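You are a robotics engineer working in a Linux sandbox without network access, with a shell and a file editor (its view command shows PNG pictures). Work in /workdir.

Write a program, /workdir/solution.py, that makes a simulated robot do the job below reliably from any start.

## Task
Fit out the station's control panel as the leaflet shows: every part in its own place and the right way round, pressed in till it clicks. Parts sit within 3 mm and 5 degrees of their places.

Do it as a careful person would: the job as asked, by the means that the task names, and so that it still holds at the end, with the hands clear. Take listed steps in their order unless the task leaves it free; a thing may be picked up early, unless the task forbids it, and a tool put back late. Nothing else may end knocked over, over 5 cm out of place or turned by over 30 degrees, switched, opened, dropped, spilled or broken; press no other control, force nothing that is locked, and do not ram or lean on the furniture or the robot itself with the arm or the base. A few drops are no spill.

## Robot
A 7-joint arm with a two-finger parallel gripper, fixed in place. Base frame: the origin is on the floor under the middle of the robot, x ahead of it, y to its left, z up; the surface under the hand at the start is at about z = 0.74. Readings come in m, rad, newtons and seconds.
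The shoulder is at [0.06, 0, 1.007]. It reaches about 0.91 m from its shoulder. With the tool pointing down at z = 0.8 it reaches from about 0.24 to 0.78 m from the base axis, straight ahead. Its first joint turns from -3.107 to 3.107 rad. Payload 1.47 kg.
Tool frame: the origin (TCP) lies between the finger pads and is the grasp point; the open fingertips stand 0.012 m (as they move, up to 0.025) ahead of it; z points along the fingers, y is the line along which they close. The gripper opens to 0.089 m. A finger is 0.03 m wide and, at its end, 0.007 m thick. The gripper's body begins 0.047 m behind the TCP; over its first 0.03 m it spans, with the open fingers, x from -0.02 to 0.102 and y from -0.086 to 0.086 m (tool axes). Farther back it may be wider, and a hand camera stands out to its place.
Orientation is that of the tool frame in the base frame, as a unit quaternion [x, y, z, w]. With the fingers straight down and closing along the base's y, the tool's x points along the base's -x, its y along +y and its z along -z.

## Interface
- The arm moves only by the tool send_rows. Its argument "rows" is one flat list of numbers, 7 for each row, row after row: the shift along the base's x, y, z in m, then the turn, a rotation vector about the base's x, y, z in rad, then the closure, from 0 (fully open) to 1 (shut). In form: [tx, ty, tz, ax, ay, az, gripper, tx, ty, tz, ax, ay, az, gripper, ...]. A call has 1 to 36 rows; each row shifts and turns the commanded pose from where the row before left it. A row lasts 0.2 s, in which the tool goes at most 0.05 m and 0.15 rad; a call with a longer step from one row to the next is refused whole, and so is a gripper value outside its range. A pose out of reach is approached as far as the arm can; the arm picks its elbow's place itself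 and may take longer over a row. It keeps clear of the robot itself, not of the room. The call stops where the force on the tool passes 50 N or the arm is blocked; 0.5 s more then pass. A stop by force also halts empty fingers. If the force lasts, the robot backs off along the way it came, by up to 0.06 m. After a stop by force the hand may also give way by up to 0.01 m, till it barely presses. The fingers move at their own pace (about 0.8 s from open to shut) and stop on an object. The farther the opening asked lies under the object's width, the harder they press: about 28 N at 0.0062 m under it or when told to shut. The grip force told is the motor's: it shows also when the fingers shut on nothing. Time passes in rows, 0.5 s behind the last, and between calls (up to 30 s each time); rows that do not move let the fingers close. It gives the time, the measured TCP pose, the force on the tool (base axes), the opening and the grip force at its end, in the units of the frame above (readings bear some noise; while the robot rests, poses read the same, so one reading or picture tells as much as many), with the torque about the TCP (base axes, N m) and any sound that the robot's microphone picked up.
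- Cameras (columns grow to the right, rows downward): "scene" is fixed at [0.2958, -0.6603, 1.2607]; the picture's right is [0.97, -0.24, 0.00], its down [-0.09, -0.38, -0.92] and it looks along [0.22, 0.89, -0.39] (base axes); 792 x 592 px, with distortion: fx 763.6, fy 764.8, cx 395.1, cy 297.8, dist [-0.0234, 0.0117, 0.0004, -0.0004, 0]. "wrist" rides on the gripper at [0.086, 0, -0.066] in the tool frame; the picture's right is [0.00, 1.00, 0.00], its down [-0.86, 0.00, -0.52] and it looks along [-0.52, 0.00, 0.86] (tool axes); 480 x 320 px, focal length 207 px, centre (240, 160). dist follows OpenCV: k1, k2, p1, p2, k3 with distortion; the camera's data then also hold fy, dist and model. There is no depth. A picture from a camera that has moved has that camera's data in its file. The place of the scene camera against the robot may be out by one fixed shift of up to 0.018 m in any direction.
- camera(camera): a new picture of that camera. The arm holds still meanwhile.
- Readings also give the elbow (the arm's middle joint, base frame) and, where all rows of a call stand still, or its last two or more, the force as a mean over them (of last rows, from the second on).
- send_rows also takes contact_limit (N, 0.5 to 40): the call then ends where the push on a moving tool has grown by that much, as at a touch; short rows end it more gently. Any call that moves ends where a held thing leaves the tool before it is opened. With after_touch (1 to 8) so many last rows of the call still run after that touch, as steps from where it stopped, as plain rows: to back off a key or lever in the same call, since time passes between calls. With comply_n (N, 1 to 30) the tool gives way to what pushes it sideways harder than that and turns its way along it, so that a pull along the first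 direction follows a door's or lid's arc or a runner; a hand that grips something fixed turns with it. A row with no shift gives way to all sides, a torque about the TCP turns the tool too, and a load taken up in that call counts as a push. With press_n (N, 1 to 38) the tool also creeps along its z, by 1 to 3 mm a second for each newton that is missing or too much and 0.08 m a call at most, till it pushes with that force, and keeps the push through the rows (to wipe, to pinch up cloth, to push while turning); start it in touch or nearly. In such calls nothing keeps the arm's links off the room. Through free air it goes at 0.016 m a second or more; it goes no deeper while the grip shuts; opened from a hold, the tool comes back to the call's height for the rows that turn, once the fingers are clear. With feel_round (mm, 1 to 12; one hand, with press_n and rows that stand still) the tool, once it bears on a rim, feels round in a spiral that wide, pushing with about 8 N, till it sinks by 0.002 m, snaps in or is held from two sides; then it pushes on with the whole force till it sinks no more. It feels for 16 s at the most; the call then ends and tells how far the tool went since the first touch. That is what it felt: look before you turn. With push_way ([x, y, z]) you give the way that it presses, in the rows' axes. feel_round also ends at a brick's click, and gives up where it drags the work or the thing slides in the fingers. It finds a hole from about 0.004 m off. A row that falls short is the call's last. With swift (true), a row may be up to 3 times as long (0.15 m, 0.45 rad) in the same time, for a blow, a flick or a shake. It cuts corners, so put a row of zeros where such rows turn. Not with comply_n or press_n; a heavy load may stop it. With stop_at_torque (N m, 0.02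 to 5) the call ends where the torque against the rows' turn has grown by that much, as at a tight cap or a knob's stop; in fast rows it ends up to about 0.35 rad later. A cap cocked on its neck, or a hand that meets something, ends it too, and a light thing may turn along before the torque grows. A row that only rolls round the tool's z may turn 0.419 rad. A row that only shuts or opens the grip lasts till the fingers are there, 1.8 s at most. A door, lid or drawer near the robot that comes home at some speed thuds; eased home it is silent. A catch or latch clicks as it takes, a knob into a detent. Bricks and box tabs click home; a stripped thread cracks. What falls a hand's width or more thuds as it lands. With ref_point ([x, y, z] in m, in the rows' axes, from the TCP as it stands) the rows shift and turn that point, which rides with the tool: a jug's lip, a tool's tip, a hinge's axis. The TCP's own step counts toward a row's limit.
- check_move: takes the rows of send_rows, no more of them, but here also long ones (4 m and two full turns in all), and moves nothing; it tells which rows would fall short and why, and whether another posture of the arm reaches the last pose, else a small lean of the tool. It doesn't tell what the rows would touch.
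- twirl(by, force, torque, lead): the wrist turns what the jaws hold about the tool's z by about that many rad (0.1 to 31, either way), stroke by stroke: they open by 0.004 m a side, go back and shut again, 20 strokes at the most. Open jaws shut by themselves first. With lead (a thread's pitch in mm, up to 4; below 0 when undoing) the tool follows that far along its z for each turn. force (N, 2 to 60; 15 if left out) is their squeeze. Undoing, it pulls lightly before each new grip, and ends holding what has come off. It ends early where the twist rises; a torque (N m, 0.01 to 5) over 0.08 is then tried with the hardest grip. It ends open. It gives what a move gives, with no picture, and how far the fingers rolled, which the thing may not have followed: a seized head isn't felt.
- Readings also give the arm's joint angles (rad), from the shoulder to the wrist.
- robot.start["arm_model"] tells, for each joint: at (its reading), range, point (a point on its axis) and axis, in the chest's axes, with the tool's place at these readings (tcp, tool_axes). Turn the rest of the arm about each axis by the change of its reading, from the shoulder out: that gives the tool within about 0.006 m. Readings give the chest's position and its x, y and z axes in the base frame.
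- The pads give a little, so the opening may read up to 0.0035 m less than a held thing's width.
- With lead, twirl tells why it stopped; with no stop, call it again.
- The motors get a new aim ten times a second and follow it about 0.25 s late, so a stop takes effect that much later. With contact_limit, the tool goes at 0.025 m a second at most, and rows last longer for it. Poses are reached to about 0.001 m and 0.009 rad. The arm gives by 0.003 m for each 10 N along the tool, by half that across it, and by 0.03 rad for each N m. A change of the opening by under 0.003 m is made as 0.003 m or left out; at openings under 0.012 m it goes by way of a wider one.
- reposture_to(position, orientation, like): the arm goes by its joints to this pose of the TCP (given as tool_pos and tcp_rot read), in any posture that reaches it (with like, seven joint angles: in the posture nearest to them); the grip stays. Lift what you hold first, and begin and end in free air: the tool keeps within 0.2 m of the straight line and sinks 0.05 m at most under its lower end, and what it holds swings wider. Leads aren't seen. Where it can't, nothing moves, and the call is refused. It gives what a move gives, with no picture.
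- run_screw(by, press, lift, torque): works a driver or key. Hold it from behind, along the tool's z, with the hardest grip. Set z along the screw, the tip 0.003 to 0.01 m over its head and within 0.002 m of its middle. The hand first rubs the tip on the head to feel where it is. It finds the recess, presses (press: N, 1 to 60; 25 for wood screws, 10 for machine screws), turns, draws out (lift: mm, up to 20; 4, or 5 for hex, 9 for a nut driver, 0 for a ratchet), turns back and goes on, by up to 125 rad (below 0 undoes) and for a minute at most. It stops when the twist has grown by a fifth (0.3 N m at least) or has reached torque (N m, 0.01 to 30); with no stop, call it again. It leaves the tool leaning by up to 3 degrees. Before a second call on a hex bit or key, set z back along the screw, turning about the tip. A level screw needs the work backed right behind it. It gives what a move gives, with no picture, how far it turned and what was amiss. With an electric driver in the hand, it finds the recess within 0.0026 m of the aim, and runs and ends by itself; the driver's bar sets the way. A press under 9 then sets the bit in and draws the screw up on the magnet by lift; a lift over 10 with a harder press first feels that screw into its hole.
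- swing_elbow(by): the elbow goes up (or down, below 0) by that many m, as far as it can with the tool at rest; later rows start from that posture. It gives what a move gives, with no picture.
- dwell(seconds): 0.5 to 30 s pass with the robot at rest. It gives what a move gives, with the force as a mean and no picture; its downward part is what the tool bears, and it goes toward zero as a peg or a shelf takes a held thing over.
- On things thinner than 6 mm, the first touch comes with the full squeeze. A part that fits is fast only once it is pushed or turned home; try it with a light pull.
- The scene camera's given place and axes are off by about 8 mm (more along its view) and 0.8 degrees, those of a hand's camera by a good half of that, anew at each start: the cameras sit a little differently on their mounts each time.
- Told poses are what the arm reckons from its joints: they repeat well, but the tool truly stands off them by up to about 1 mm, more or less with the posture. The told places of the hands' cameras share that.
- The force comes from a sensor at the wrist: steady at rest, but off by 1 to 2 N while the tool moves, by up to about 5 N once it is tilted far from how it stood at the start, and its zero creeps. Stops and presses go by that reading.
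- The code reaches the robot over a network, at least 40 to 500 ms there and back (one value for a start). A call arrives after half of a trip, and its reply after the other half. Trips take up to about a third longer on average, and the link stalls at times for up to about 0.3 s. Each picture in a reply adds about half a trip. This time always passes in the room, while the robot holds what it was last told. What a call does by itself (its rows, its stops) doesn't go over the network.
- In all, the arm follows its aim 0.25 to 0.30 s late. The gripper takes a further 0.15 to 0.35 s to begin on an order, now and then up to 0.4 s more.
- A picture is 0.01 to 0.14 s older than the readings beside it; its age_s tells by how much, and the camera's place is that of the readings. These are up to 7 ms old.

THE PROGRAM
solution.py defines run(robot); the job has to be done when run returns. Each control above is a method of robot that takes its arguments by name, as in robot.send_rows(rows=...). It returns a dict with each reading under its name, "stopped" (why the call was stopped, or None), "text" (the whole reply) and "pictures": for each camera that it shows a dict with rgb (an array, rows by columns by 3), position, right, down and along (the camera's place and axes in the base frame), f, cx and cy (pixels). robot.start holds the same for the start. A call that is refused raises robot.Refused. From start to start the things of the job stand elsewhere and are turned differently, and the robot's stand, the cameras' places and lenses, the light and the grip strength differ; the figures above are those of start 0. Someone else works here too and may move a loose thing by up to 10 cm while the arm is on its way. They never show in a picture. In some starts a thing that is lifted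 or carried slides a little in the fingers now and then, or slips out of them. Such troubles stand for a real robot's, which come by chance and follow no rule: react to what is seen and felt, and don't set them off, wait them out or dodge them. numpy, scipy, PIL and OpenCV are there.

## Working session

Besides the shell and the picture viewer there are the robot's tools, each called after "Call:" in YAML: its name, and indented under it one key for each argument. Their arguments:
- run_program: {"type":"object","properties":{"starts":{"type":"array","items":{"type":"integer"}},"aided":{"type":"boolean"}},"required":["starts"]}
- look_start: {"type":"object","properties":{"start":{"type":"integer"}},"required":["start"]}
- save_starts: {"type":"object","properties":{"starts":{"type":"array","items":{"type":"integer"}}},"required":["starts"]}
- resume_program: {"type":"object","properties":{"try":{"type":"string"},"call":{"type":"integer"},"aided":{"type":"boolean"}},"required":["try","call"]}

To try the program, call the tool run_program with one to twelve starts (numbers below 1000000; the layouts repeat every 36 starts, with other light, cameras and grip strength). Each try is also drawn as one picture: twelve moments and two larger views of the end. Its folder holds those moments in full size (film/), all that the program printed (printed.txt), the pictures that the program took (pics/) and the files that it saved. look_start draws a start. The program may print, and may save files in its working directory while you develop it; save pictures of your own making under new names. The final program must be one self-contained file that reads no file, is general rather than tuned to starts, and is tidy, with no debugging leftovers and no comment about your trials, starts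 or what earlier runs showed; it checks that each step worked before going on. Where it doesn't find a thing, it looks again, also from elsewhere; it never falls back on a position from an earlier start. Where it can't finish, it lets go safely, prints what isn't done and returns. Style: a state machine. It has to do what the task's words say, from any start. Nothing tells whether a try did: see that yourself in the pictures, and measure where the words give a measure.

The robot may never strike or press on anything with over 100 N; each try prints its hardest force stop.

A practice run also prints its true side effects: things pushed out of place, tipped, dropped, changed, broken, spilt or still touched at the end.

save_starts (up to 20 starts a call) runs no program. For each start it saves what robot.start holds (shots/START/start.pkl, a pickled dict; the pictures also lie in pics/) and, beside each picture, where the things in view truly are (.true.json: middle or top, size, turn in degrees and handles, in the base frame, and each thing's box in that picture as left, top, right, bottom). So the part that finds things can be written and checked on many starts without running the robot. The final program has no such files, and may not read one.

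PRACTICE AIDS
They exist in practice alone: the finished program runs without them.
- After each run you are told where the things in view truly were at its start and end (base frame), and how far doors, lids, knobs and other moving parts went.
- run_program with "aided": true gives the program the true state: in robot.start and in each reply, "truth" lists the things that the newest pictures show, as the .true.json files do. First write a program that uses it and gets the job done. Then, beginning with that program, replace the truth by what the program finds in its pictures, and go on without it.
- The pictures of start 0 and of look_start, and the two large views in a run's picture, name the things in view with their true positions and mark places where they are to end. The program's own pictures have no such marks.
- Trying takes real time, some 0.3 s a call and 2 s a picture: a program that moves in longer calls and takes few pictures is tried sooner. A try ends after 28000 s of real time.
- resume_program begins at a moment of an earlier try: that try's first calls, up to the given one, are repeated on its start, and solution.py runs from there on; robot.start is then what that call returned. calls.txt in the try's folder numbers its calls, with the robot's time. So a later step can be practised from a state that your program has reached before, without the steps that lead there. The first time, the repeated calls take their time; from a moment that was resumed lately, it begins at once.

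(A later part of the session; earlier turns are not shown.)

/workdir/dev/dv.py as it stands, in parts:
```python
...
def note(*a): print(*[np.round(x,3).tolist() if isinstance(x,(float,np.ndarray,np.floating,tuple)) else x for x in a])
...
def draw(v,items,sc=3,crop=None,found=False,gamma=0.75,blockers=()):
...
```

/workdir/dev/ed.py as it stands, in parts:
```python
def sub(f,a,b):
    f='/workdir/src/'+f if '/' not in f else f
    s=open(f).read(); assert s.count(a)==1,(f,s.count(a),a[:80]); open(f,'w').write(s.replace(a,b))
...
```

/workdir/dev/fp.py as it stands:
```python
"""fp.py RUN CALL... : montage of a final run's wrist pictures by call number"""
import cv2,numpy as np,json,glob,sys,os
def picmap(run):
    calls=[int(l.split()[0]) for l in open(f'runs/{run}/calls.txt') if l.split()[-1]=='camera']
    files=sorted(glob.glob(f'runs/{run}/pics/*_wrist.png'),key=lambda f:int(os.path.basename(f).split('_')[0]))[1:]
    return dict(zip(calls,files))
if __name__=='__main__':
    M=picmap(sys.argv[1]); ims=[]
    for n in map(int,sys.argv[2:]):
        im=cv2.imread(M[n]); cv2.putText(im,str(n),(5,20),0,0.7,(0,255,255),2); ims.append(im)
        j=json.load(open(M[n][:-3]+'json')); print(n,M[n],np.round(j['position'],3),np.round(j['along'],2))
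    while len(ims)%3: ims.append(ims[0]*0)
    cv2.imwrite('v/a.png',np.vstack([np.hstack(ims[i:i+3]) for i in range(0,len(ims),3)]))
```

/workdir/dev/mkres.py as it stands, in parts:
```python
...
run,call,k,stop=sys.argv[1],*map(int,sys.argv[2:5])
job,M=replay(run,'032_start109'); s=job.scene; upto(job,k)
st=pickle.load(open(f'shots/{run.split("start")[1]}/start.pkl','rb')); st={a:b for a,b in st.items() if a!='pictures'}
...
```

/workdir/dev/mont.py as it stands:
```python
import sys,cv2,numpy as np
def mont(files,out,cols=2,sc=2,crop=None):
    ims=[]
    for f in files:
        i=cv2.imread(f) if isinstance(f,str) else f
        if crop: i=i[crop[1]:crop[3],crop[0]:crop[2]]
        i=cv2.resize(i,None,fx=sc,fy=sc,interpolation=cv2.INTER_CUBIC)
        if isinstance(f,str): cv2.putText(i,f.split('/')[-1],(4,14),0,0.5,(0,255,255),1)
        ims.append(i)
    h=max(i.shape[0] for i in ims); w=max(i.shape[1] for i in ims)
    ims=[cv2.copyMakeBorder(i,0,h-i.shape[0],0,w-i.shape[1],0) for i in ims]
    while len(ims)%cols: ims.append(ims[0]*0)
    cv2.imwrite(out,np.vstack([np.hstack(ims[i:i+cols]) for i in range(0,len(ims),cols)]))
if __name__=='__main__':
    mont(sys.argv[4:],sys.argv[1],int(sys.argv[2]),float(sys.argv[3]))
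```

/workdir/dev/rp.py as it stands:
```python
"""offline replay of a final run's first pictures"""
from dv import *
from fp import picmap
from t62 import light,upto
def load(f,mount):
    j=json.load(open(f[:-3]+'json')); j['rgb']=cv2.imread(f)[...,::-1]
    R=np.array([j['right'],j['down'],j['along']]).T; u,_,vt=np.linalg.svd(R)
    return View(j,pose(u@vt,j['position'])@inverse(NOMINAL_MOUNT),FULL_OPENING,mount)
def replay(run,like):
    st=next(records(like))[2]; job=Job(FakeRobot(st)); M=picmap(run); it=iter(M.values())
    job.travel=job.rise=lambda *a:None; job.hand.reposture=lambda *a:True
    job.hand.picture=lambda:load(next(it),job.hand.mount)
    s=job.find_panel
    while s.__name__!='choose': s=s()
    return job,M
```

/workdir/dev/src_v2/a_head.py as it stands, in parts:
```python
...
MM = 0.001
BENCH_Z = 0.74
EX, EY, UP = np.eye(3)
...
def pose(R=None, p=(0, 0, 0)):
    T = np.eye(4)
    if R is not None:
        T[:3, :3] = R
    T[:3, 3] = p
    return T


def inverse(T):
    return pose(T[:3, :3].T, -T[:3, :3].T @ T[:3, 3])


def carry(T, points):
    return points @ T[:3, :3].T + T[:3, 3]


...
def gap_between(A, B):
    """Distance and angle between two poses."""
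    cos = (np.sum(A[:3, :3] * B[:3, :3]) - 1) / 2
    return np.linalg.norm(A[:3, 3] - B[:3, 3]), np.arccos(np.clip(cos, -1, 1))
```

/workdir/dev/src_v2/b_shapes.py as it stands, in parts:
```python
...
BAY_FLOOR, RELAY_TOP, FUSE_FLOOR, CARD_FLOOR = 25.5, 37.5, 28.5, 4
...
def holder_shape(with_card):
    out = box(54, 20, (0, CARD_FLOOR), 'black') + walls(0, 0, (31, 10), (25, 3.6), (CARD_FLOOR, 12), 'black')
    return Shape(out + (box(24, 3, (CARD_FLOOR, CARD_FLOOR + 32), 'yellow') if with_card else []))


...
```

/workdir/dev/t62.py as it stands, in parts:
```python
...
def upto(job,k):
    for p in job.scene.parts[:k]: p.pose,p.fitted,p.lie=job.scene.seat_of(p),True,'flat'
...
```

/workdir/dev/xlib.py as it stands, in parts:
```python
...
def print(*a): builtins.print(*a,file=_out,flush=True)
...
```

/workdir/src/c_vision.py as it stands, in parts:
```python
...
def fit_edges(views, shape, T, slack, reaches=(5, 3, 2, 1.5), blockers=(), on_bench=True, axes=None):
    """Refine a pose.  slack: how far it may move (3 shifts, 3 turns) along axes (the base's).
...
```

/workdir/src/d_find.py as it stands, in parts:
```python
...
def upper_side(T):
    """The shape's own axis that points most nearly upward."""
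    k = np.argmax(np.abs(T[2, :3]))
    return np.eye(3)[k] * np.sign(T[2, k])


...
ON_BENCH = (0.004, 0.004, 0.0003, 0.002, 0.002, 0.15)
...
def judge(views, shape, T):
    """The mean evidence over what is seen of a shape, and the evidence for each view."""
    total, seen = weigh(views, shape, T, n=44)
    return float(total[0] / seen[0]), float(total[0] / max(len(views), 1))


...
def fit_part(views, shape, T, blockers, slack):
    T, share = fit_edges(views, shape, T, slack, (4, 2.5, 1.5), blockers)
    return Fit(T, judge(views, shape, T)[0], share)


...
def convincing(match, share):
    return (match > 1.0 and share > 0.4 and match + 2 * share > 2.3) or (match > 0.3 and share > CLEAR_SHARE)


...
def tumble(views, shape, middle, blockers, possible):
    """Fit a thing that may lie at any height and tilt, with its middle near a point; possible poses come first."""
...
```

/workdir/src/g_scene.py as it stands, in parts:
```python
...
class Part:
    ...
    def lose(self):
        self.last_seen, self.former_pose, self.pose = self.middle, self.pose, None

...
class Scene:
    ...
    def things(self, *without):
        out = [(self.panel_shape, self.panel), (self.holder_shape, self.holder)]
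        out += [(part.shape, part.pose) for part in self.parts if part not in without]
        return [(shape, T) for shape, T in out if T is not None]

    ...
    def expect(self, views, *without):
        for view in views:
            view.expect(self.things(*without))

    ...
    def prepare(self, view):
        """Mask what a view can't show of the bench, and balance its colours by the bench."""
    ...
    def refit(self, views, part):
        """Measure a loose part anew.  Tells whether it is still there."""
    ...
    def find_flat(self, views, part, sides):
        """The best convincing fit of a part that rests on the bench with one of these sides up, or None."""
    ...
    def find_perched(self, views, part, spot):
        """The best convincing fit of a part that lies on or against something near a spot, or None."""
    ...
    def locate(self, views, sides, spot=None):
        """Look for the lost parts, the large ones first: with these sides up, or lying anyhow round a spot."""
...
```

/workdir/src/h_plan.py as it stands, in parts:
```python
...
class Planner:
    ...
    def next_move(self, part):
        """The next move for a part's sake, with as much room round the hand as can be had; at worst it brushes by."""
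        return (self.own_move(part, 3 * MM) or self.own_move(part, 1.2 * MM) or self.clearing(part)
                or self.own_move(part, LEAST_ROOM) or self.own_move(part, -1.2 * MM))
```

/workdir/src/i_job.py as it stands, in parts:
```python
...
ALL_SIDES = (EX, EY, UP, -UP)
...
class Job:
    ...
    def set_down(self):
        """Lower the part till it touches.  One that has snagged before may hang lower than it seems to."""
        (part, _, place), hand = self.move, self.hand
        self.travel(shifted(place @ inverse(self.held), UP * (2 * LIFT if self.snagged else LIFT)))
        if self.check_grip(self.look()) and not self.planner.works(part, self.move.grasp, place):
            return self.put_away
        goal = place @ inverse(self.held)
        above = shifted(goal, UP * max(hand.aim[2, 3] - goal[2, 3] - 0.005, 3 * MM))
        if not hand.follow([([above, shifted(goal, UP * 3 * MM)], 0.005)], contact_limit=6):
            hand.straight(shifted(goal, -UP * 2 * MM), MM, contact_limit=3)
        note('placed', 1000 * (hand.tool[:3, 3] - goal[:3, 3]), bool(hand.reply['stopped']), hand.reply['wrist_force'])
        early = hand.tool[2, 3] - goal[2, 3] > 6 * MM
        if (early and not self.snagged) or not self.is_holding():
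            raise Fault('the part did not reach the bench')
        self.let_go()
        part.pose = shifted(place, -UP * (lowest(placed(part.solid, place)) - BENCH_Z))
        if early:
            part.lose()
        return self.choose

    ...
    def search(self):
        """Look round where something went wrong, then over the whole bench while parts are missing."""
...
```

View /workdir/v/a.png

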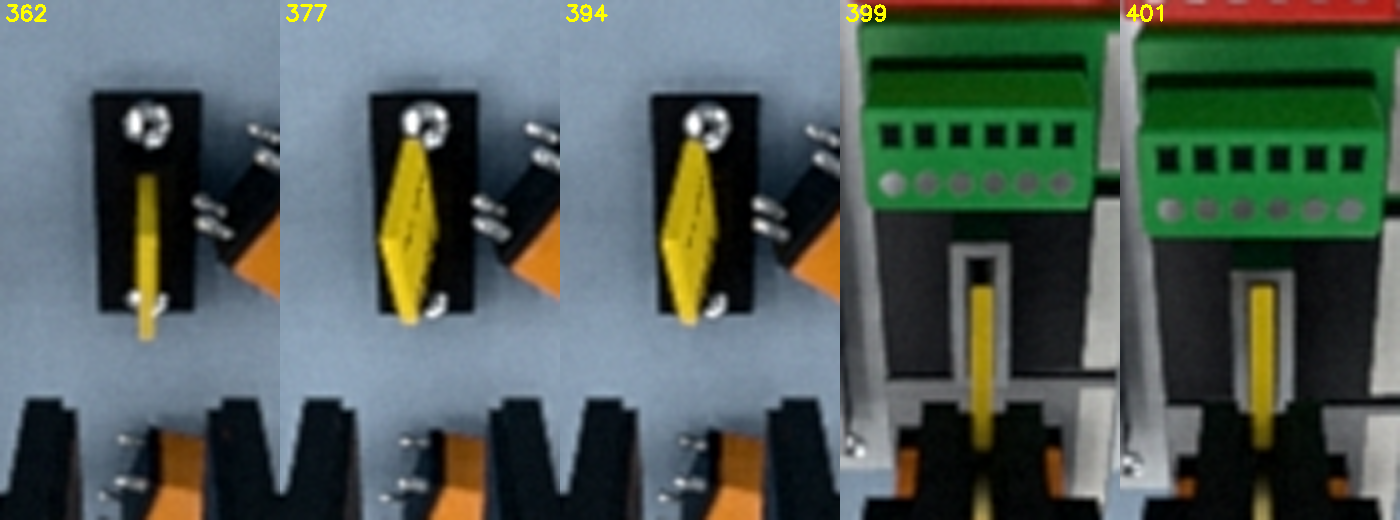

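```bash
cd /workdir; cat dev/t62.py | head -40; cat dev/dv.py | head -40; cat > dev/t91.py <<'E'
from rp import *
import dv
_n=dv.note; dv.note=lambda *a:None
job,M=replay('050_start165','032_start109'); s=job.scene; upto(job,10)
dv.note=_n
card=s.card; H0=s.holder.copy()
def V(*cs): return [s.prepare(load(M[c],job.hand.mount)) for c in cs]
for cs in (362,),(377,),(385,),(394,),(369,371,375),(379,381,383),(387,389,392):
    views=V(*cs); s.expect(views,card)
    shape=holder_shape(True); on=pose(None,UP*CARD_FLOOR*MM)
    H,share=fit_edges(views,shape,H0,ON_BENCH,(4,2.5,1.5),s.things(card)[:1])
    T=H@on
    f=fit_part(views,card.shape,T,[(s.holder_shape,H)],(1e-4,)*3+(1e-3,)*3)
    print(cs,'holder share %.2f moved'%share,np.round(gap_between(H,H0),4),'match %.2f'%judge(views,card.shape,T)[0],'card share %.2f'%f.share)
E
python dev/t91.py
```

```text
from dv import *
from dv import _restore
import itertools
def light(run):
    "start and first 'choose' snapshot"
    st=None
    for r in records(run):
        if r[0]=='start': st=r[2]
        if r[0]=='state' and r[2]=='choose': 
            job=Job(FakeRobot(st)); _restore(job,r[3]); return job
def upto(job,k):
    for p in job.scene.parts[:k]: p.pose,p.fitted,p.lie=job.scene.seat_of(p),True,'flat'
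if __name__=='__main__':
  for run in sys.argv[1:]:
    job=light(run); s=job.scene; upto(job,15); part=s.parts[15]
    print(run,'shoulder',s.shoulder,'part',part.pose[:3,3],'r',np.linalg.norm((part.middle-s.shoulder)[:2]),upper_side(part.pose),'leaflet',s.leaflet[:3,3],heading(s.leaflet[:3,0]))
    print(' in leaflet frame',carry(inverse(s.leaflet),part.middle))
    t=time.time(); m=job.planner.next_move(part); print(m and (m.grasp.hold,m.grasp.tool[:3,2]),time.time()-t)
    up=upper_side(part.pose)
    for name,c in (('turn',turning_grasps(part.shape,up,UP)),('shift',shifting_grasps(part.shape,up,21))):
        c=above_bench(c,part.pose); tools=part.pose@np.array([g.tool for g in c])
        q,ok=job.arm.solve(tools); ok2=job.arm.solve(withdrawn(tools,HOVER))[1]
        room=np.array([clearance(with_arm(job.arm,q[i:i+1],hand_solids(g.opening,g.width)),s.obstacles(part))[0] for i,g in enumerate(c)])
        kinds={}
        for i,g in enumerate(c): kinds.setdefault(tuple(np.round(tools[i,:3,[0,2]],2).ravel()),[]).append(i)
        for k,ii in kinds.items(): print('  ',name,'x',np.array(k[:3]),'z',np.array(k[3:]),len(ii),ok[ii].sum(),(ok&ok2)[ii].sum(),round(room[ii].max(),4),q[ii[0]].round(2))
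import sys,pickle,json,time,glob,os
sys.path.insert(0,'/workdir/dev')
from mont import mont
def note(*a): print(*[np.round(x,3).tolist() if isinstance(x,(float,np.ndarray,np.floating,tuple)) else x for x in a])
for _f in sorted(glob.glob('/workdir/src/*.py')): exec(compile(open(_f).read(),_f,'exec'))
np.set_printoptions(suppress=True,precision=4,linewidth=170)
def mkview(r,mount,cam='wrist'):
    st=r.get('state',r); p=r['pictures'][cam]
    if cam=='scene':
        p=dict(p); K=np.array([[p['f'],0,p['cx']],[0,p['fy'],p['cy']],[0,0,1]]); K2=K.copy(); K2[1,1]=p['f']
        p['rgb']=cv2.undistort(p['rgb'],K,np.array(p['dist']),None,K2)
    return View(p,pose(Rotation.from_quat(st['tcp_rot']).as_matrix(),st['tool_pos']),st['gripper_width'],mount)
def draw(v,items,sc=3,crop=None,found=False,gamma=0.75,blockers=()):
    im=cv2.resize((255*(np.clip(v.raw,0,255)/255)**gamma).astype(np.uint8)[...,::-1],None,fx=sc,fy=sc,interpolation=cv2.INTER_CUBIC); im=np.ascontiguousarray(im); P=[]
    for sh,T in items:
        o=Outline(v,sh,T,blockers)
        if not len(o.points): continue
        px=v.project(carry(T,o.points))[0]; P.append(px)
        o.search(T,2); e=o.errors(T)[0]
        for q,ee,tr in zip(px,e,o.trust):
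            cv2.circle(im,tuple(int(round(a)) for a in (q+.5)*sc-.5),1 if sc>2 else 0,(0,255,0) if abs(ee)<0.7 and tr>0.1 else (255,0,255),-1)
    if crop and P:
        c=(np.vstack(P).min(0)+np.vstack(P).max(0))/2*sc; im=cv2.getRectSubPix(im,(crop,crop),(float(round(c[0]))+.5,float(round(c[1]))+.5))
    return im
def fit_dims(groups,shape,iters=(3,2,2,1.5,1.5),free_mount=None,on_bench=True):
    """groups: list of [views,T]; frees all box faces; returns lo,hi offsets"""
    B=len(shape.lo); N=6*B+6*len(groups)+6
    tot=np.zeros(6*B)
    for reach in iters:
        H=np.zeros((N,N)); g=np.zeros(N)
        for gi,(views,T) in enumerate(groups):
            for v in views:
                o=Outline(v,shape,T,(),on_bench)
                if len(o.points)<5: continue
                o.search(T,reach); e,w_,gr=o.errors(T); w=o.trust*robust(e,1.2*reach)
                J=np.zeros((len(e),N)); gl=gr@T[:3,:3]; side=shape.edge_side[o.index]; ow=shape.edge_owner[o.index]
                for k in range(3):
                    m=np.flatnonzero(side[:,k]!=0); J[m,ow[m]*6+k+3*(side[m,k]>0)]=gl[m,k]
                J[:,6*B+6*gi:6*B+6*gi+6]=np.c_[gr,np.cross(w_-T[:3,3],gr)]
                if free_mount is not None:
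(362,) holder share 0.53 moved [0.0004 0.0425] match 2.89 card share 0.71
(377,) holder share 0.39 moved [0.0001 0.0712] match 2.30 card share 0.29
(385,) holder share 0.39 moved [0.0002 0.064 ] match 2.26 card share 0.30
(394,) holder share 0.41 moved [0.0001 0.0688] match 2.12 card share 0.35
(369, 371, 375) holder share 0.58 moved [0.0006 0.0114] match 2.20 card share 0.44
(379, 381, 383) holder share 0.58 moved [0.0009 0.0103] match 2.17 card share 0.45
(387, 389, 392) holder share 0.57 moved [0.0007 0.0115] match 2.19 card share 0.43
```

```bash
cd /workdir; cat > dev/t92.py <<'E'
from rp import *
import dv
_n=dv.note; dv.note=lambda *a:None
job,M=replay('050_start165','032_start109'); s=job.scene; upto(job,10)
dv.note=_n
card=s.card; H0=s.holder.copy(); card.lose()
def V(*cs): return [s.prepare(load(M[c],job.hand.mount)) for c in cs]
ims=[]
for cs in (369,371,375),(379,381,383),(387,389,392):
    views=V(*cs); spot=card.last_seen*(1,1,0)+UP*BENCH_Z
    t=time.time(); f=s.find_flat(views,card,ALL_SIDES); print('flat',f and f[1:],time.time()-t)
    t=time.time(); f=s.find_perched(views,card,spot); print(cs,f and (inverse(H0)@f.pose,f[1:]),time.time()-t)
    if f:
        card.pose,card.lie=f.pose,'perched'
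        v=V(377)
        ims+= [draw(x,[(card.shape,f.pose)],sc=5,crop=330) for x in views+v]
        print('refit',s.refit(v,card))
        if card.pose is not None:
            m=job.planner.next_move(card); print(m and (m.grasp.width,m.grasp.hold,m.grasp.tool,upper_side(m.place)))
            card.lose()
cv2.imwrite('v/a.png',np.vstack([np.hstack(ims[i:i+4]) for i in range(0,len(ims),4)]))
E
rm -f v/a.png; python dev/t92.py
```

```text
flat None 0.35551023483276367
perched? memory card [0.355, 0.206, 0.758] [0.355, 0.208, 0.762] [0.877, -0.233, -0.42] 2.917 0.722 True
(369, 371, 375) (array([[-0.433 , -0.002 , -0.9014,  0.0166],
       [ 0.2119,  0.9718, -0.1039,  0.0049],
       [ 0.8762, -0.236 , -0.4203,  0.0284],
       [ 0.    ,  0.    ,  0.    ,  1.    ]]), (2.9173263376395417, 0.7221870707770588)) 1.5149688720703125
   ways [0.83, 0.83, 0.83, 0.83]
refit memory card perched [0.002, 0.051] [1.0, 0.0, 0.0] 2.98 0.829
ink [0.0, 0.0]
refit True
(np.float64(0.003), np.float64(1.5938079899999065), array([[ 0.619 ,  0.    , -0.7854,  0.0251],
       [-0.    ,  1.    , -0.    ,  0.    ],
       [ 0.7854,  0.    ,  0.619 , -0.0038],
       [ 0.    ,  0.    ,  0.    ,  1.    ]]), array([1., 0., 0.]))
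   ways [0.09, 0.09, 0.09, 0.09]
   ways [0.1, 0.1, 0.1, 0.1]
   ways [0.82, 0.82, 0.82, 0.82]
flat? memory card [0.605, 0.3, 0.772] [-0.0, -0.0, -1.0] -0.511 0.816
   ways [0.07, 0.07, 0.07, 0.07]
   ways [0.79, 0.79, 0.79, 0.79]
flat? memory card [0.605, 0.3, 0.772] [-0.0, -0.0, -1.0] -0.487 0.788
   ways [0.01, 0.01, 0.01, 0.01]
   ways [0.02, 0.02, 0.02, 0.02]
flat? memory card [0.605, 0.3, 0.772] [-0.0, -0.0, -1.0] -0.505 0.781
   ways [0.06, 0.06, 0.06, 0.06]
flat? memory card [0.605, 0.3, 0.772] [-0.0, -0.0, -1.0] -0.468 0.787
   ways [0.01, 0.01, 0.01, 0.01]
   ways [0.09, 0.09, 0.09, 0.09]
   ways [0.54, 0.54, 0.54, 0.54]
   ways [0.38, 0.38, 0.38, 0.38]
flat? memory card [0.609, 0.298, 0.772] [-0.0, -0.0, -1.0] -0.29 0.538
   ways [0.07, 0.07, 0.07, 0.07]
flat? memory card [0.605, 0.3, 0.772] [-0.0, -0.0, -1.0] -0.488 0.784
   ways [0.08, 0.08, 0.08, 0.08]
   ways [0.79, 0.79, 0.79, 0.79]
flat? memory card [0.605, 0.3, 0.772] [-0.0, -0.0, -1.0] -0.477 0.786
   ways [0.07, 0.07, 0.07, 0.07]
flat? memory card [0.605, 0.301, 0.772] [-0.0, -0.0, -1.0] -0.508 0.809
flat None 1.959758996963501
perched? memory card [0.36, 0.204, 0.764] [0.355, 0.208, 0.761] [0.862, 0.225, 0.454] 2.957 0.734 True
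(379, 381, 383) (array([[-0.4648, -0.0047,  0.8854, -0.0115],
       [ 0.2037, -0.9737,  0.1018,  0.0014],
       [ 0.8617,  0.2277,  0.4535,  0.0135],
       [ 0.    ,  0.    ,  0.    ,  1.    ]]), (2.9567801227273263, 0.7336916084530419)) 1.6710293292999268
   ways [0.83, 0.83, 0.83, 0.83]
refit memory card perched [0.002, 0.037] [1.0, 0.0, 0.0] 2.985 0.825
ink [0.0, 0.0]
refit True
(np.float64(0.003), np.float64(1.5938079899999065), array([[-0.6229,  0.    , -0.7823,  0.025 ],
       [ 0.    ,  1.    , -0.    ,  0.    ],
       [ 0.7823,  0.    , -0.6229,  0.0359],
       [ 0.    ,  0.    ,  0.    ,  1.    ]]), array([1., 0., 0.]))
   ways [0.27, 0.27, 0.27, 0.27]
   ways [0.04, 0.04, 0.04, 0.04]
   ways [0.45, 0.45, 0.45, 0.45]
flat? memory card [0.602, 0.298, 0.741] [0.0, 1.0, 0.0] 1.983 0.0
   ways [0.04, 0.04, 0.04, 0.04]
   ways [0.04, 0.04, 0.04, 0.04]
   ways [0.79, 0.79, 0.79, 0.79]
flat? memory card [0.605, 0.3, 0.772] [-0.0, -0.0, -1.0] -0.606 0.788
   ways [0.06, 0.06, 0.06, 0.06]
   ways [0.05, 0.05, 0.05, 0.05]
   ways [0.74, 0.74, 0.74, 0.74]
flat? memory card [0.605, 0.3, 0.772] [-0.0, -0.0, -1.0] -0.617 0.743
   ways [0.05, 0.05, 0.05, 0.05]
   ways [0.0, 0.0, 0.0, 0.0]
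flat? memory card [0.605, 0.3, 0.772] [-0.0, -0.0, -1.0] -0.595 0.782
flat None 2.1765923500061035
perched? memory card [0.36, 0.204, 0.758] [0.354, 0.209, 0.76] [0.935, -0.186, -0.302] 2.947 0.713 True
(387, 389, 392) (array([[-0.3102, -0.0142, -0.9506,  0.0168],
       [ 0.1758,  0.9818, -0.072 ,  0.0044],
       [ 0.9343, -0.1895, -0.3021,  0.0242],
       [ 0.    ,  0.    ,  0.    ,  1.    ]]), (2.9469603181424278, 0.7131389760160929)) 2.4603471755981445
   ways [0.81, 0.81, 0.81, 0.81]
refit memory card perched [0.003, 0.164] [1.0, 0.0, 0.0] 2.974 0.806
ink [0.0, 0.0]
refit True
(np.float64(0.003), np.float64(1.4114408259335793), array([[-0.5949, -0.    , -0.8038,  0.0281],
       [ 0.    , -1.    , -0.    ,  0.    ],
       [-0.8038, -0.    ,  0.5949, -0.0048],
       [ 0.    ,  0.    ,  0.    ,  1.    ]]), array([1., 0., 0.]))
```

View /workdir/v/a.png

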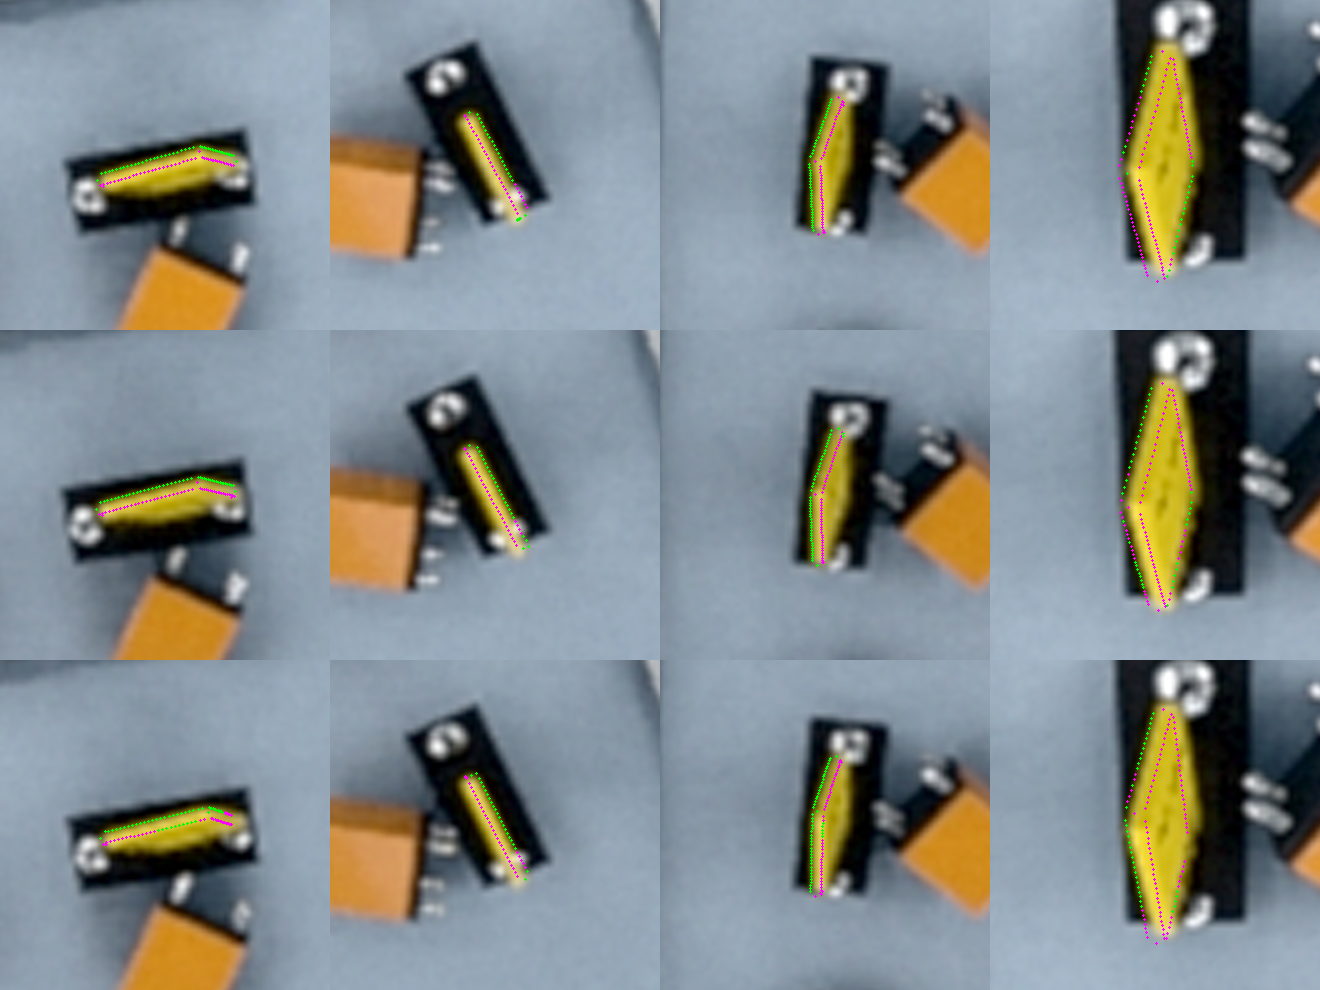

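```bash
cd /workdir; python - <<'E'
import glob,re
for f in sorted(glob.glob('runs/*/out.txt')):
    L=open(f,errors='ignore').read().split('\n'); cur=None; seq=[]
    for l in L:
        m=re.search(r'\bmove (.*?) (flat|perched|stowed)',l)
        if m: cur=m.group(1)
        if cur=='memory card':
            if re.search(r'\bpull (True|False)',l): seq.append('miss')
            elif 'verify' in l: seq.append('OK')
            elif m: seq.append(m.group(2))
    if seq and seq!=['stowed','OK']: print(f.split('/')[1],' '.join(seq))
E
grep -n "card" src/i_job.py src/g_scene.py | cut -c1-170
```

```text
020_start0 stowed
020_start3 stowed flat flat OK
020_start40 stowed
020_start43 stowed perched perched
020_start47 stowed flat perched flat OK
020_start49 stowed flat flat miss miss miss miss miss miss miss miss miss miss miss
020_start54 stowed flat flat flat miss miss miss miss miss miss miss miss miss miss miss
020_start56 stowed flat flat flat OK
021_start40 stowed flat flat flat OK
021_start43 stowed flat flat flat OK
021_start47 stowed
021_start49 stowed flat flat OK
021_start54 stowed flat OK
021_start56 stowed flat flat flat OK
022_start60 stowed miss OK
024_start71 stowed stowed OK
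024_start78 stowed flat flat flat flat flat OK
026_start99 stowed stowed OK
038_start143 perched flat flat flat flat flat OK
src/i_job.py:329:        again = part.misses % 2 or part is self.scene.card
src/i_job.py:354:            for force in (12, 4) if part is self.scene.card else (15, 30, 15, 4):
src/i_job.py:388:        fallen = scene.card in wanted and scene.card.pose is not None and scene.card.lie != 'stowed'
src/i_job.py:389:        return self.read_card if fallen else self.choose
src/i_job.py:391:    def read_card(self):
src/i_job.py:392:        """Look at a fallen card's faces, to tell its top end by the print."""
src/i_job.py:393:        card = self.scene.card
src/i_job.py:394:        facing = heading(card.pose[:3, 1]) - heading(card.middle - self.arm.shoulder)
src/i_job.py:396:                 for view in self.look_at(card.middle, 0.2, swing, (-0.35, -0.15, 0.1))]
src/i_job.py:398:            self.scene.refit(views, card)
src/g_scene.py:47:    card = Part('memory card', 'yellow', card_shape(), (0, CROWN_Y, 56), 10.5, modules[1])
src/g_scene.py:52:    return modules + terminals + [card] + relays + fuses, card
src/g_scene.py:61:        self.parts, self.card = leaflet_parts()
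src/g_scene.py:204:        if part is self.card and lie != 'stowed':
src/g_scene.py:278:            if part is self.card and (self.find_in_holder(views) or self.holder is None):
src/g_scene.py:294:        """Look for the card in its holder, and tell whether it is there."""
src/g_scene.py:296:        for T in self.hunt(views, shape, self.card.colour, (UP,)) if known is None else [known]:
src/g_scene.py:302:            card = T @ pose(None, UP * CARD_FLOOR * MM)
src/g_scene.py:303:            note('holder', T[:3, 3], share, judge(near, shape, T), judge(near, self.card.shape, card))
src/g_scene.py:304:            if convincing(min(judge(near, shape, T)[0], judge(near, self.card.shape, card)[0]), share):
src/g_scene.py:305:                known, self.card.pose, self.card.lie = T, card, 'stowed'
src/g_scene.py:308:        return self.card.pose is not None
```

Call:
save_starts:
  starts: [165]

```text
shots/165: start.pkl, pics/000_scene.true.json, pics/000_wrist.true.json
```

```bash
cd /workdir; cat dev/ed.py; python - <<'E'
import sys; sys.path.insert(0,'dev')
from ed import sub
sub('g_scene.py','''            if convincing(min(judge(near, shape, T)[0], judge(near, self.card.shape, card)[0]), share):
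                known, self.card.pose, self.card.lie = T, card, 'stowed'
                break
        self.holder = known
        return self.card.pose is not None
''','''            match = min(judge(near, shape, T)[0], judge(near, self.card.shape, card)[0])
            if convincing(match, share) and (known is None or not self.card_is_askew(near, T, card)):
                known, self.card.pose, self.card.lie = T, card, 'stowed'
                break
        self.holder = known
        return self.card.pose is not None

    def card_is_askew(self, views, holder, card):
        """Whether the card has fallen back crookedly on its holder, instead of standing in it at this pose."""
        shape, blockers = self.card.shape, self.things() + [(self.holder_shape, holder)]
        straight = fit_part(views, shape, card, blockers, ON_BENCH)
        free = tumble(views, shape, carry(card, shape.middle), blockers, lambda T: True)
        note('askew?', straight.share, free.share, free.pose[2, :3])
        return free.share > straight.share + 0.12 and abs(free.pose[2, 2]) < np.cos(0.2)
''')
sub('i_job.py','''        again = part.misses % 2 or part is self.scene.card
''','''        again = part.misses % (4 if part is self.scene.card else 2)
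''')
sub('i_job.py','''        if early:
            part.lose()
''','''        if early or (part.misses and part is self.scene.card):
            part.lose()
''')
E
cat > dev/t93.py <<'E'
from rp import *
import dv
_n=dv.note; dv.note=lambda *a:None
job,M=replay('050_start165','032_start109'); s=job.scene; upto(job,10)
dv.note=lambda *a:(a[0] in('askew?','holder','perched?')) and _n(*a)
card=s.card; H0=s.holder.copy()
def V(*cs): return [s.prepare(load(M[c],job.hand.mount)) for c in cs]
for cs in (369,371,375),(379,381,383),(387,389,392),list(M)[:13],(360,362):
    card.lose(); views=V(*cs); t=time.time()
    s.locate(views,ALL_SIDES,card.last_seen*(1,1,0)+UP*BENCH_Z); print(cs,card.lie,card.pose is not None and card.pose[2,:3],time.time()-t)
E
python dev/t93.py
```

```text
def sub(f,a,b):
    f='/workdir/src/'+f if '/' not in f else f
    s=open(f).read(); assert s.count(a)==1,(f,s.count(a),a[:80]); open(f,'w').write(s.replace(a,b))
def between(f,a,z,b):
    """replace from a up to (not including) z; z=None: to the end"""
    f='/workdir/src/'+f; s=open(f).read(); assert s.count(a)==1,(f,s.count(a),a); i=s.index(a); j=len(s) if z is None else s.index(z,i+1); open(f,'w').write(s[:i]+b+s[j:])
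holder [0.351, 0.208, 0.74] 0.581 [1.758, 0.002] [2.377, 0.0]
askew? 0.538 0.726 [-0.867, -0.249, 0.432]
perched? memory card [0.355, 0.206, 0.758] [0.355, 0.208, 0.762] [0.877, -0.233, -0.42] 2.917 0.722 True
(369, 371, 375) perched [ 0.877  -0.2328 -0.4203] 3.413898468017578
holder [0.351, 0.209, 0.74] 0.581 [1.71, 0.002] [2.317, 0.0]
askew? 0.568 0.744 [-0.881, -0.22, 0.418]
perched? memory card [0.353, 0.206, 0.758] [0.355, 0.208, 0.761] [0.896, -0.211, -0.39] 2.966 0.711 True
(379, 381, 383) perched [ 0.8963 -0.2106 -0.3903] 5.0047221183776855
holder [0.351, 0.208, 0.74] 0.576 [1.754, 0.002] [2.353, 0.0]
askew? 0.551 0.744 [-0.882, -0.209, 0.423]
perched? memory card [0.353, 0.206, 0.758] [0.355, 0.208, 0.761] [0.881, -0.21, -0.423] 2.973 0.748 True
(387, 389, 392) perched [ 0.8813 -0.2103 -0.4232] 4.42122745513916
holder [0.351, 0.208, 0.741] 0.605 [2.631, 0.003] [2.171, 0.001]
askew? 0.733 0.743 [-0.004, 0.013, 1.0]
[4, 6, 13, 15, 17, 19, 21, 23, 25, 27, 29, 31, 38] stowed [-0.0006  0.0066  1.    ] 2.523372173309326
holder [0.351, 0.207, 0.741] 0.619 [2.593, 0.003] [2.274, 0.001]
askew? 0.823 0.878 [0.015, -0.045, 0.999]
(360, 362) stowed [-0.0015  0.0088  1.    ] 1.122842788696289
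```

```bash
cd /workdir; cat dev/wrap.py | grep -n "_STOP" ; python dev/mkres.py 050_start165 367 10 11 369 371 375
```

```text
26:    if _STOP and state.__name__=='choose' and sum(p.fitted for p in job.scene.parts)>=_STOP: raise SystemExit
memory card perched [0.3549 0.2083 0.7621]
relay 1 flat [0.6203 0.1102 0.7507]
relay 2 flat [0.2836 0.2591 0.7513]
relay 3 flat [0.5359 0.2561 0.7515]
relay 4 flat [0.3266 0.1818 0.7516]
purple fuse carrier flat [0.6008 0.1831 0.7477]
yellow fuse carrier flat [0.6134 0.2999 0.7472]
white fuse carrier flat [0.7983 0.0693 0.7475]
```

Call:
resume_program:
  try: "050_start165"
  call: 367

```text
start 165: the program ran to its end; ended at 1179 s after 194 calls; force stops 0; side effects: none; picture: runs/052_start165/film.png
truly, at the start (base frame, m): power module middle [0.11, 0.473, 0.761], turned -152.0 degrees; processor module middle [0.197, 0.392, 0.761], turned -58.0 degrees; input module middle [0.27, 0.528, 0.754], turned 52.0 degrees; output module middle [0.164, 0.591, 0.754], turned 35.0 degrees; analogue module middle [0.052, 0.664, 0.754], turned 147.0 degrees; end module middle [0.215, 0.308, 0.752], turned -176.0 degrees; orange terminal block middle [0.549, -0.002, 0.748], turned -101.0 degrees; green terminal block middle [0.504, 0.166, 0.748], turned 123.0 degrees; red terminal block middle [0.74, 0.277, 0.748], turned -156.0 degrees; blue terminal block middle [0.565, 0.324, 0.748], turned 143.0 degrees; memory card middle [0.35, 0.209, 0.76], turned -45.0 degrees; plug-in relay middle [0.283, 0.26, 0.751], turned -152.0 degrees; plug-in relay middle [0.326, 0.183, 0.751], turned -169.0 degrees; plug-in relay middle [0.536, 0.257, 0.751], turned -39.0 degrees; plug-in relay middle [0.62, 0.111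, 0.751], turned 117.0 degrees; purple fuse carrier middle [0.601, 0.184, 0.747], turned -55.0 degrees
truly, at the end (base frame, m): power module middle [0.364, 0.481, 0.796], turned -45.0 degrees; processor module middle [0.395, 0.45, 0.799], turned -45.0 degrees; input module middle [0.421, 0.423, 0.796], turned -45.0 degrees; output module middle [0.442, 0.402, 0.796], turned -45.0 degrees; analogue module middle [0.463, 0.381, 0.796], turned -45.0 degrees; end module middle [0.483, 0.361, 0.784], turned -45.0 degrees; orange terminal block middle [0.367, 0.484, 0.834], turned -45.0 degrees; green terminal block middle [0.424, 0.427, 0.834], turned -45.0 degrees; red terminal block middle [0.446, 0.406, 0.834], turned -45.0 degrees; blue terminal block middle [0.467, 0.385, 0.834], turned -45.0 degrees; memory card middle [0.399, 0.453, 0.837], turned 135.0 degrees; plug-in relay middle [0.283, 0.26, 0.751], turned -152.0 degrees; plug-in relay middle [0.326, 0.183, 0.751], turned -169.0 degrees; plug-in relay middle [0.536, 0.257, 0.751], turned -39.0 degrees; plug-in relay middle [0.62, 0.111, 0.751], turned 117.0 degrees; purple fuse carrier middle [0.601, 0.184, 0.747], turned -55.0 degrees
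```

```bash
cd /workdir; ls runs | tail -3; grep -v "ways" runs/052_start165/out.txt | cut -c1-190 | grep -v travel | head -150
```

```text
050_start171
050_start172
052_start165
#367 search t=0 real=442
    refit relay 2 flat [0.002 0.012] [1 0 0] 2.41 0.79
    refit relay 4 flat [0.001 0.002] [1 0 0] 2.66 0.84
    holder [0.35 0.209 0.74] 0.61 [1.728 0.002] [2.144 0]
    askew? 0.54 0.63 [-0.898 -0.219 0.381]
#374 choose t=807 real=452
#374 inspect t=807 real=452
    move memory card stowed [0 0 1] plug 2.69
    refit memory card stowed [0.001 0.045] [0 0 1] 2.16 0.39
#376 choose t=812 real=455
#376 search t=812 real=455
    refit relay 2 flat [0 0.011] [1 0 0] 2.40 0.77
    refit relay 4 flat [0 0.001] [1 0 0] 2.68 0.85
    holder [0.35 0.209 0.741] 0.60 [1.718 0.002] [2.135 0]
    askew? 0.55 0.69 [-0.954 -0.159 0.255]
    flat? memory card [0.605 0.301 0.772] [-0 -0 -1] -0.56 0.77
    flat? memory card [0.604 0.301 0.772] [-0 -0 -1] -0.54 0.81
    flat? memory card [0.604 0.301 0.772] [-0 -0 -1] -0.53 0.81
    flat? memory card [0.408 0.54 0.74] [0 0 1] 2.42 0
    flat? memory card [0.604 0.301 0.772] [-0 -0 -1] -0.60 0.81
    flat? memory card [0.604 0.301 0.772] [-0 -0 -1] -0.55 0.81
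    flat? memory card [0.604 0.301 0.772] [-0 -0 -1] -0.52 0.81
    perched? memory card [0.354 0.207 0.758] [0.353 0.209 0.76] [0.818 -0.223 -0.53] 2.86 0.67 True
    ink [0 0]
#384 read_card t=827 real=472
    refit memory card perched [0.003 0.128] [1 0 0] 2.96 0.89
    ink [25.546 27.941]
#386 choose t=840 real=477
#386 inspect t=840 real=480
    move memory card perched [1 0 0] [1 0 0] 1.41
    refit memory card perched [0.002 0.065] [1 0 0] 2.98 0.58
    ink [0 0]
#388 take t=846 real=482
    down [0.381 0.028 0.065] 0.001805
    width 0.0028 0.003 24.90
#391 set_down t=852 real=486
    grip 0.13 [0.02 -0.05 0.018] -0.27 [0.88 0.67 0.48] 
    placed [0.046 -0.02 0.336] True [-0.2 -0.1 0.8]
#397 choose t=866 real=496
#397 inspect t=866 real=497
    move memory card flat [1 0 0] [0 0 1] 2.14
    refit memory card flat [0.001 0.004] [1 0 0] 2.74 0.94
    ink [0 0]
#399 take t=873 real=500
    down [-0.765 -0.54 -0.528] 0.006612
    width 0.0028 0.003 25.10
#402 set_down t=879 real=504
    grip 0.31 [0.007 -0.06 -0.128] 0.45 [0.96 0 0] 
    placed [0.048 0.387 -1.426] True [0.3 0 1.1]
#408 choose t=894 real=515
#408 inspect t=894 real=516
    move memory card flat [0 0 1] plug 3.14
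    refit memory card flat [0.001 0] [0 0 1] 2.71 0.99
    ink [0 0]
#411 take t=903 real=520
    down [0.252 -0.364 -0.165] 0.00431
    width 0.0028 0.003 25.10
#414 align t=909 real=524
    grip 0.48 [-0.003 -0.046 -0.444] 0.23 [0.99 0.99 0.88] 
    seat [-0.542 0.785 -0.202] 0.76 off [1.387 -0.376 22.089] [0.001 0.143 -0.021]
    grip 0.53 [-0.013 -0.084 -0.463] 0.26 [0.99 0.87 0.74] 
    seat [-0.513 0.745 -0.272] 0.75 off [0.066 -0.086 14.46] [0.001 0.143 -0.039]
#419 plug t=916 real=531
    touch [-0.005 0.127 9.96] False
    press 10 [0.348 0.056 0.06] [0.001 0.143 -0.039] [-0.4 0.1 0.7] False
    press 18 [-0.118 1.646 -0.439] [0.512 0.107 -0.144] [-4 -3.9 18.4] False
    press 27 [-0.171 1.857 -0.434] [0.98 0.176 -0.037] [-3 -3.6 25.5] False
    press 36 [-0.265 1.623 -0.422] [1.51 0.395 -0.187] [-2.8 -3.8 34.4] False
    eased [-0.034 -1.126 -0.029] [1.148 0.37 -0.187] [3.4 4.6 5.6]
#426 try_pull t=927 real=541
    pull True None
#428 align t=931 real=546
    grip 0.60 [-0.005 -0.25 -0.34] 0.28 [0.97 0.78 0.55] 
    seat [-0.46 0.793 -0.159] 0.55 off [1.84 -0.686 22.346] [0.043 0.036 0.06]
    grip 0.57 [-0.008 -0.212 -0.375] 0.32 [0.98 0.85 0.79] 
    seat [-0.406 0.925 -0.158] 0.55 off [0.338 0.17 13.944] [0.041 0.036 -0.017]
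#432 plug t=934 real=550
    touch [-0.944 1.397 2.745] False
    press 10 [-1.199 2.858 1.647] [0.509 0.106 -0.166] [0.6 0.3 9.1] False
    press 18 [-1.181 6.393 -0.448] [0.976 0.175 -0.166] [2.1 1.5 16.8] False
    press 27 [-1.319 6.905 -0.644] [1.187 0.263 -0.015] [-1.1 -1.7 27.3] False
    press 36 [-1.315 7.42 -0.739] [1.4 0.351 -0.059] [-2.9 -4.2 36.3] False
    eased [-1.073 5.2 -0.146] [1.082 0.219 -0.165] [3.4 4.2 6.5]
#439 try_pull t=946 real=560
    pull False None
#441 align t=950 real=564
    grip 0.62 [0.002 -0.259 -0.36] 0.25 [0.96 0.63 0.51] 
    seat [-0.253 0.826 -0.137] 0.56 off [0.486 -0.41 23.123] [-0.02 -0.112 0.039]
    grip 0.59 [-0.005 -0.249 -0.33] 0.32 [0.97 0.78 0.7] 
    seat [-0.462 0.76 -0.148] 0.56 off [0.162 0.067 13.834] [-0.02 -0.113 0.012]
#445 plug t=954 real=568
    touch [0.643 -0.263 12.736] False
    press 10 [0.367 3.168 11.54] [0.528 0.362 0.013] [-0.1 0 8.4] False
    press 18 [0.407 5.446 10.149] [1.295 0.308 -0.03] [-0.2 -0.4 18.5] False
    press 27 [0.359 6.181 10.347] [1.146 0.37 -0.03] [-3.1 -3.8 27.7] False
    eased [0.848 2.396 10.34] [0.721 0.194 -0.093] [0.9 1.4 5.1]
#451 try_pull t=963 real=577
    pull False None
#453 align t=967 real=581
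    grip 0.36 [-0.001 -0.033 -0.336] 0.34 [0.99 0.81 0.88] 
    seat [-0.355 0.774 -0.252] 0.78 off [1.149 0.091 22.839] [-0.062 -0.005 0.045]
    grip 0.36 [-0.013 -0.111 -0.268] 0.44 [0.99 0.83 0.7] 
    seat [-0.559 0.995 -0.211] 0.76 off [0.458 -0.205 13.997] [-0.063 -0.006 0.025]
#457 plug t=971 real=585
    touch [0.095 -0.097 9.398] False
    press 10 [0.179 1.157 9.298] [0.149 0.082 0.025] [-1.7 -2 10.2] False
    press 18 [-0.349 -0.248 -0.701] [0.254 0.126 0.025] [0.2 0.3 4] False
    press 27 [-0.251 0.775 -0.798] [0.765 0.09 -0.08] [-3.3 -3.7 26.1] False
    press 36 [-0.276 0.892 -0.888] [1.295 0.309 0.027] [-3.9 -4.3 35.6] False
    eased [-0.103 -1.54 -0.295] [0.977 0.177 0.026] [3.8 4.9 5.2]
#464 try_pull t=982 real=594
    pull True None
#466 put_away t=986 real=599
#466 set_down t=986 real=599
    grip 0.21 [0.039 -0.04 0.135] -0.47 [0.83 0.7 0.58] 
    placed [0.614 -0.088 -0.721] True [0 0 0.7]
#472 choose t=1002 real=613
#472 search t=1002 real=613
    holder [0.351 0.209 0.74] 0 [0 0] [0 0]
    flat? memory card [0.236 0.585 0.772] [-0 -0 -1] 2.64 0.89
    ink [0 0]
#478 read_card t=1015 real=621
    refit memory card flat [0.001 0.029] [-0 -0 -1] 2.86 0.82
    ink [66.963 63.986]
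#482 choose t=1026 real=627
#482 inspect t=1026 real=628
    move memory card flat [-0 -0 -1] [-1 -0 -0] 1.96
    refit memory card flat [0.001 0.021] [-0 -0 -1] 2.93 0.94
    ink [0 0]
#484 take t=1031 real=631
    down [-0.529 0.365 -0.127] 0.004697
    width 0.0028 0.003 24.80
#487 set_down t=1037 real=634
    grip? [0 0 0 0 0 0 0.02 0 0 0 0]
    placed [-0.347 0.805 -0.865] False [0.2 0.2 2.1]
#493 choose t=1052 real=646
#493 search t=1052 real=646
    holder [0.351 0.209 0.74] 0 [0 0] [0 0]
    flat? memory card [0.227 0.607 0.752] [1 0 0] 2.75 0.86
    ink [0 0]
#499 read_card t=1066 real=655
    refit memory card flat [0.001 0.007] [1 0 0] 2.96 0.92
    ink [14.069 38.937]
#501 choose t=1071 real=657
#501 inspect t=1071 real=658
    move memory card flat [-1 -0 -0] [0 0 1] 2.14
    refit memory card flat [0.002 0.006] [-1 -0 -0] 2.81 0.97
    ink [0 0]
#503 take t=1075 real=660
    down [0.007 0.116 0.403] 0.007999
```

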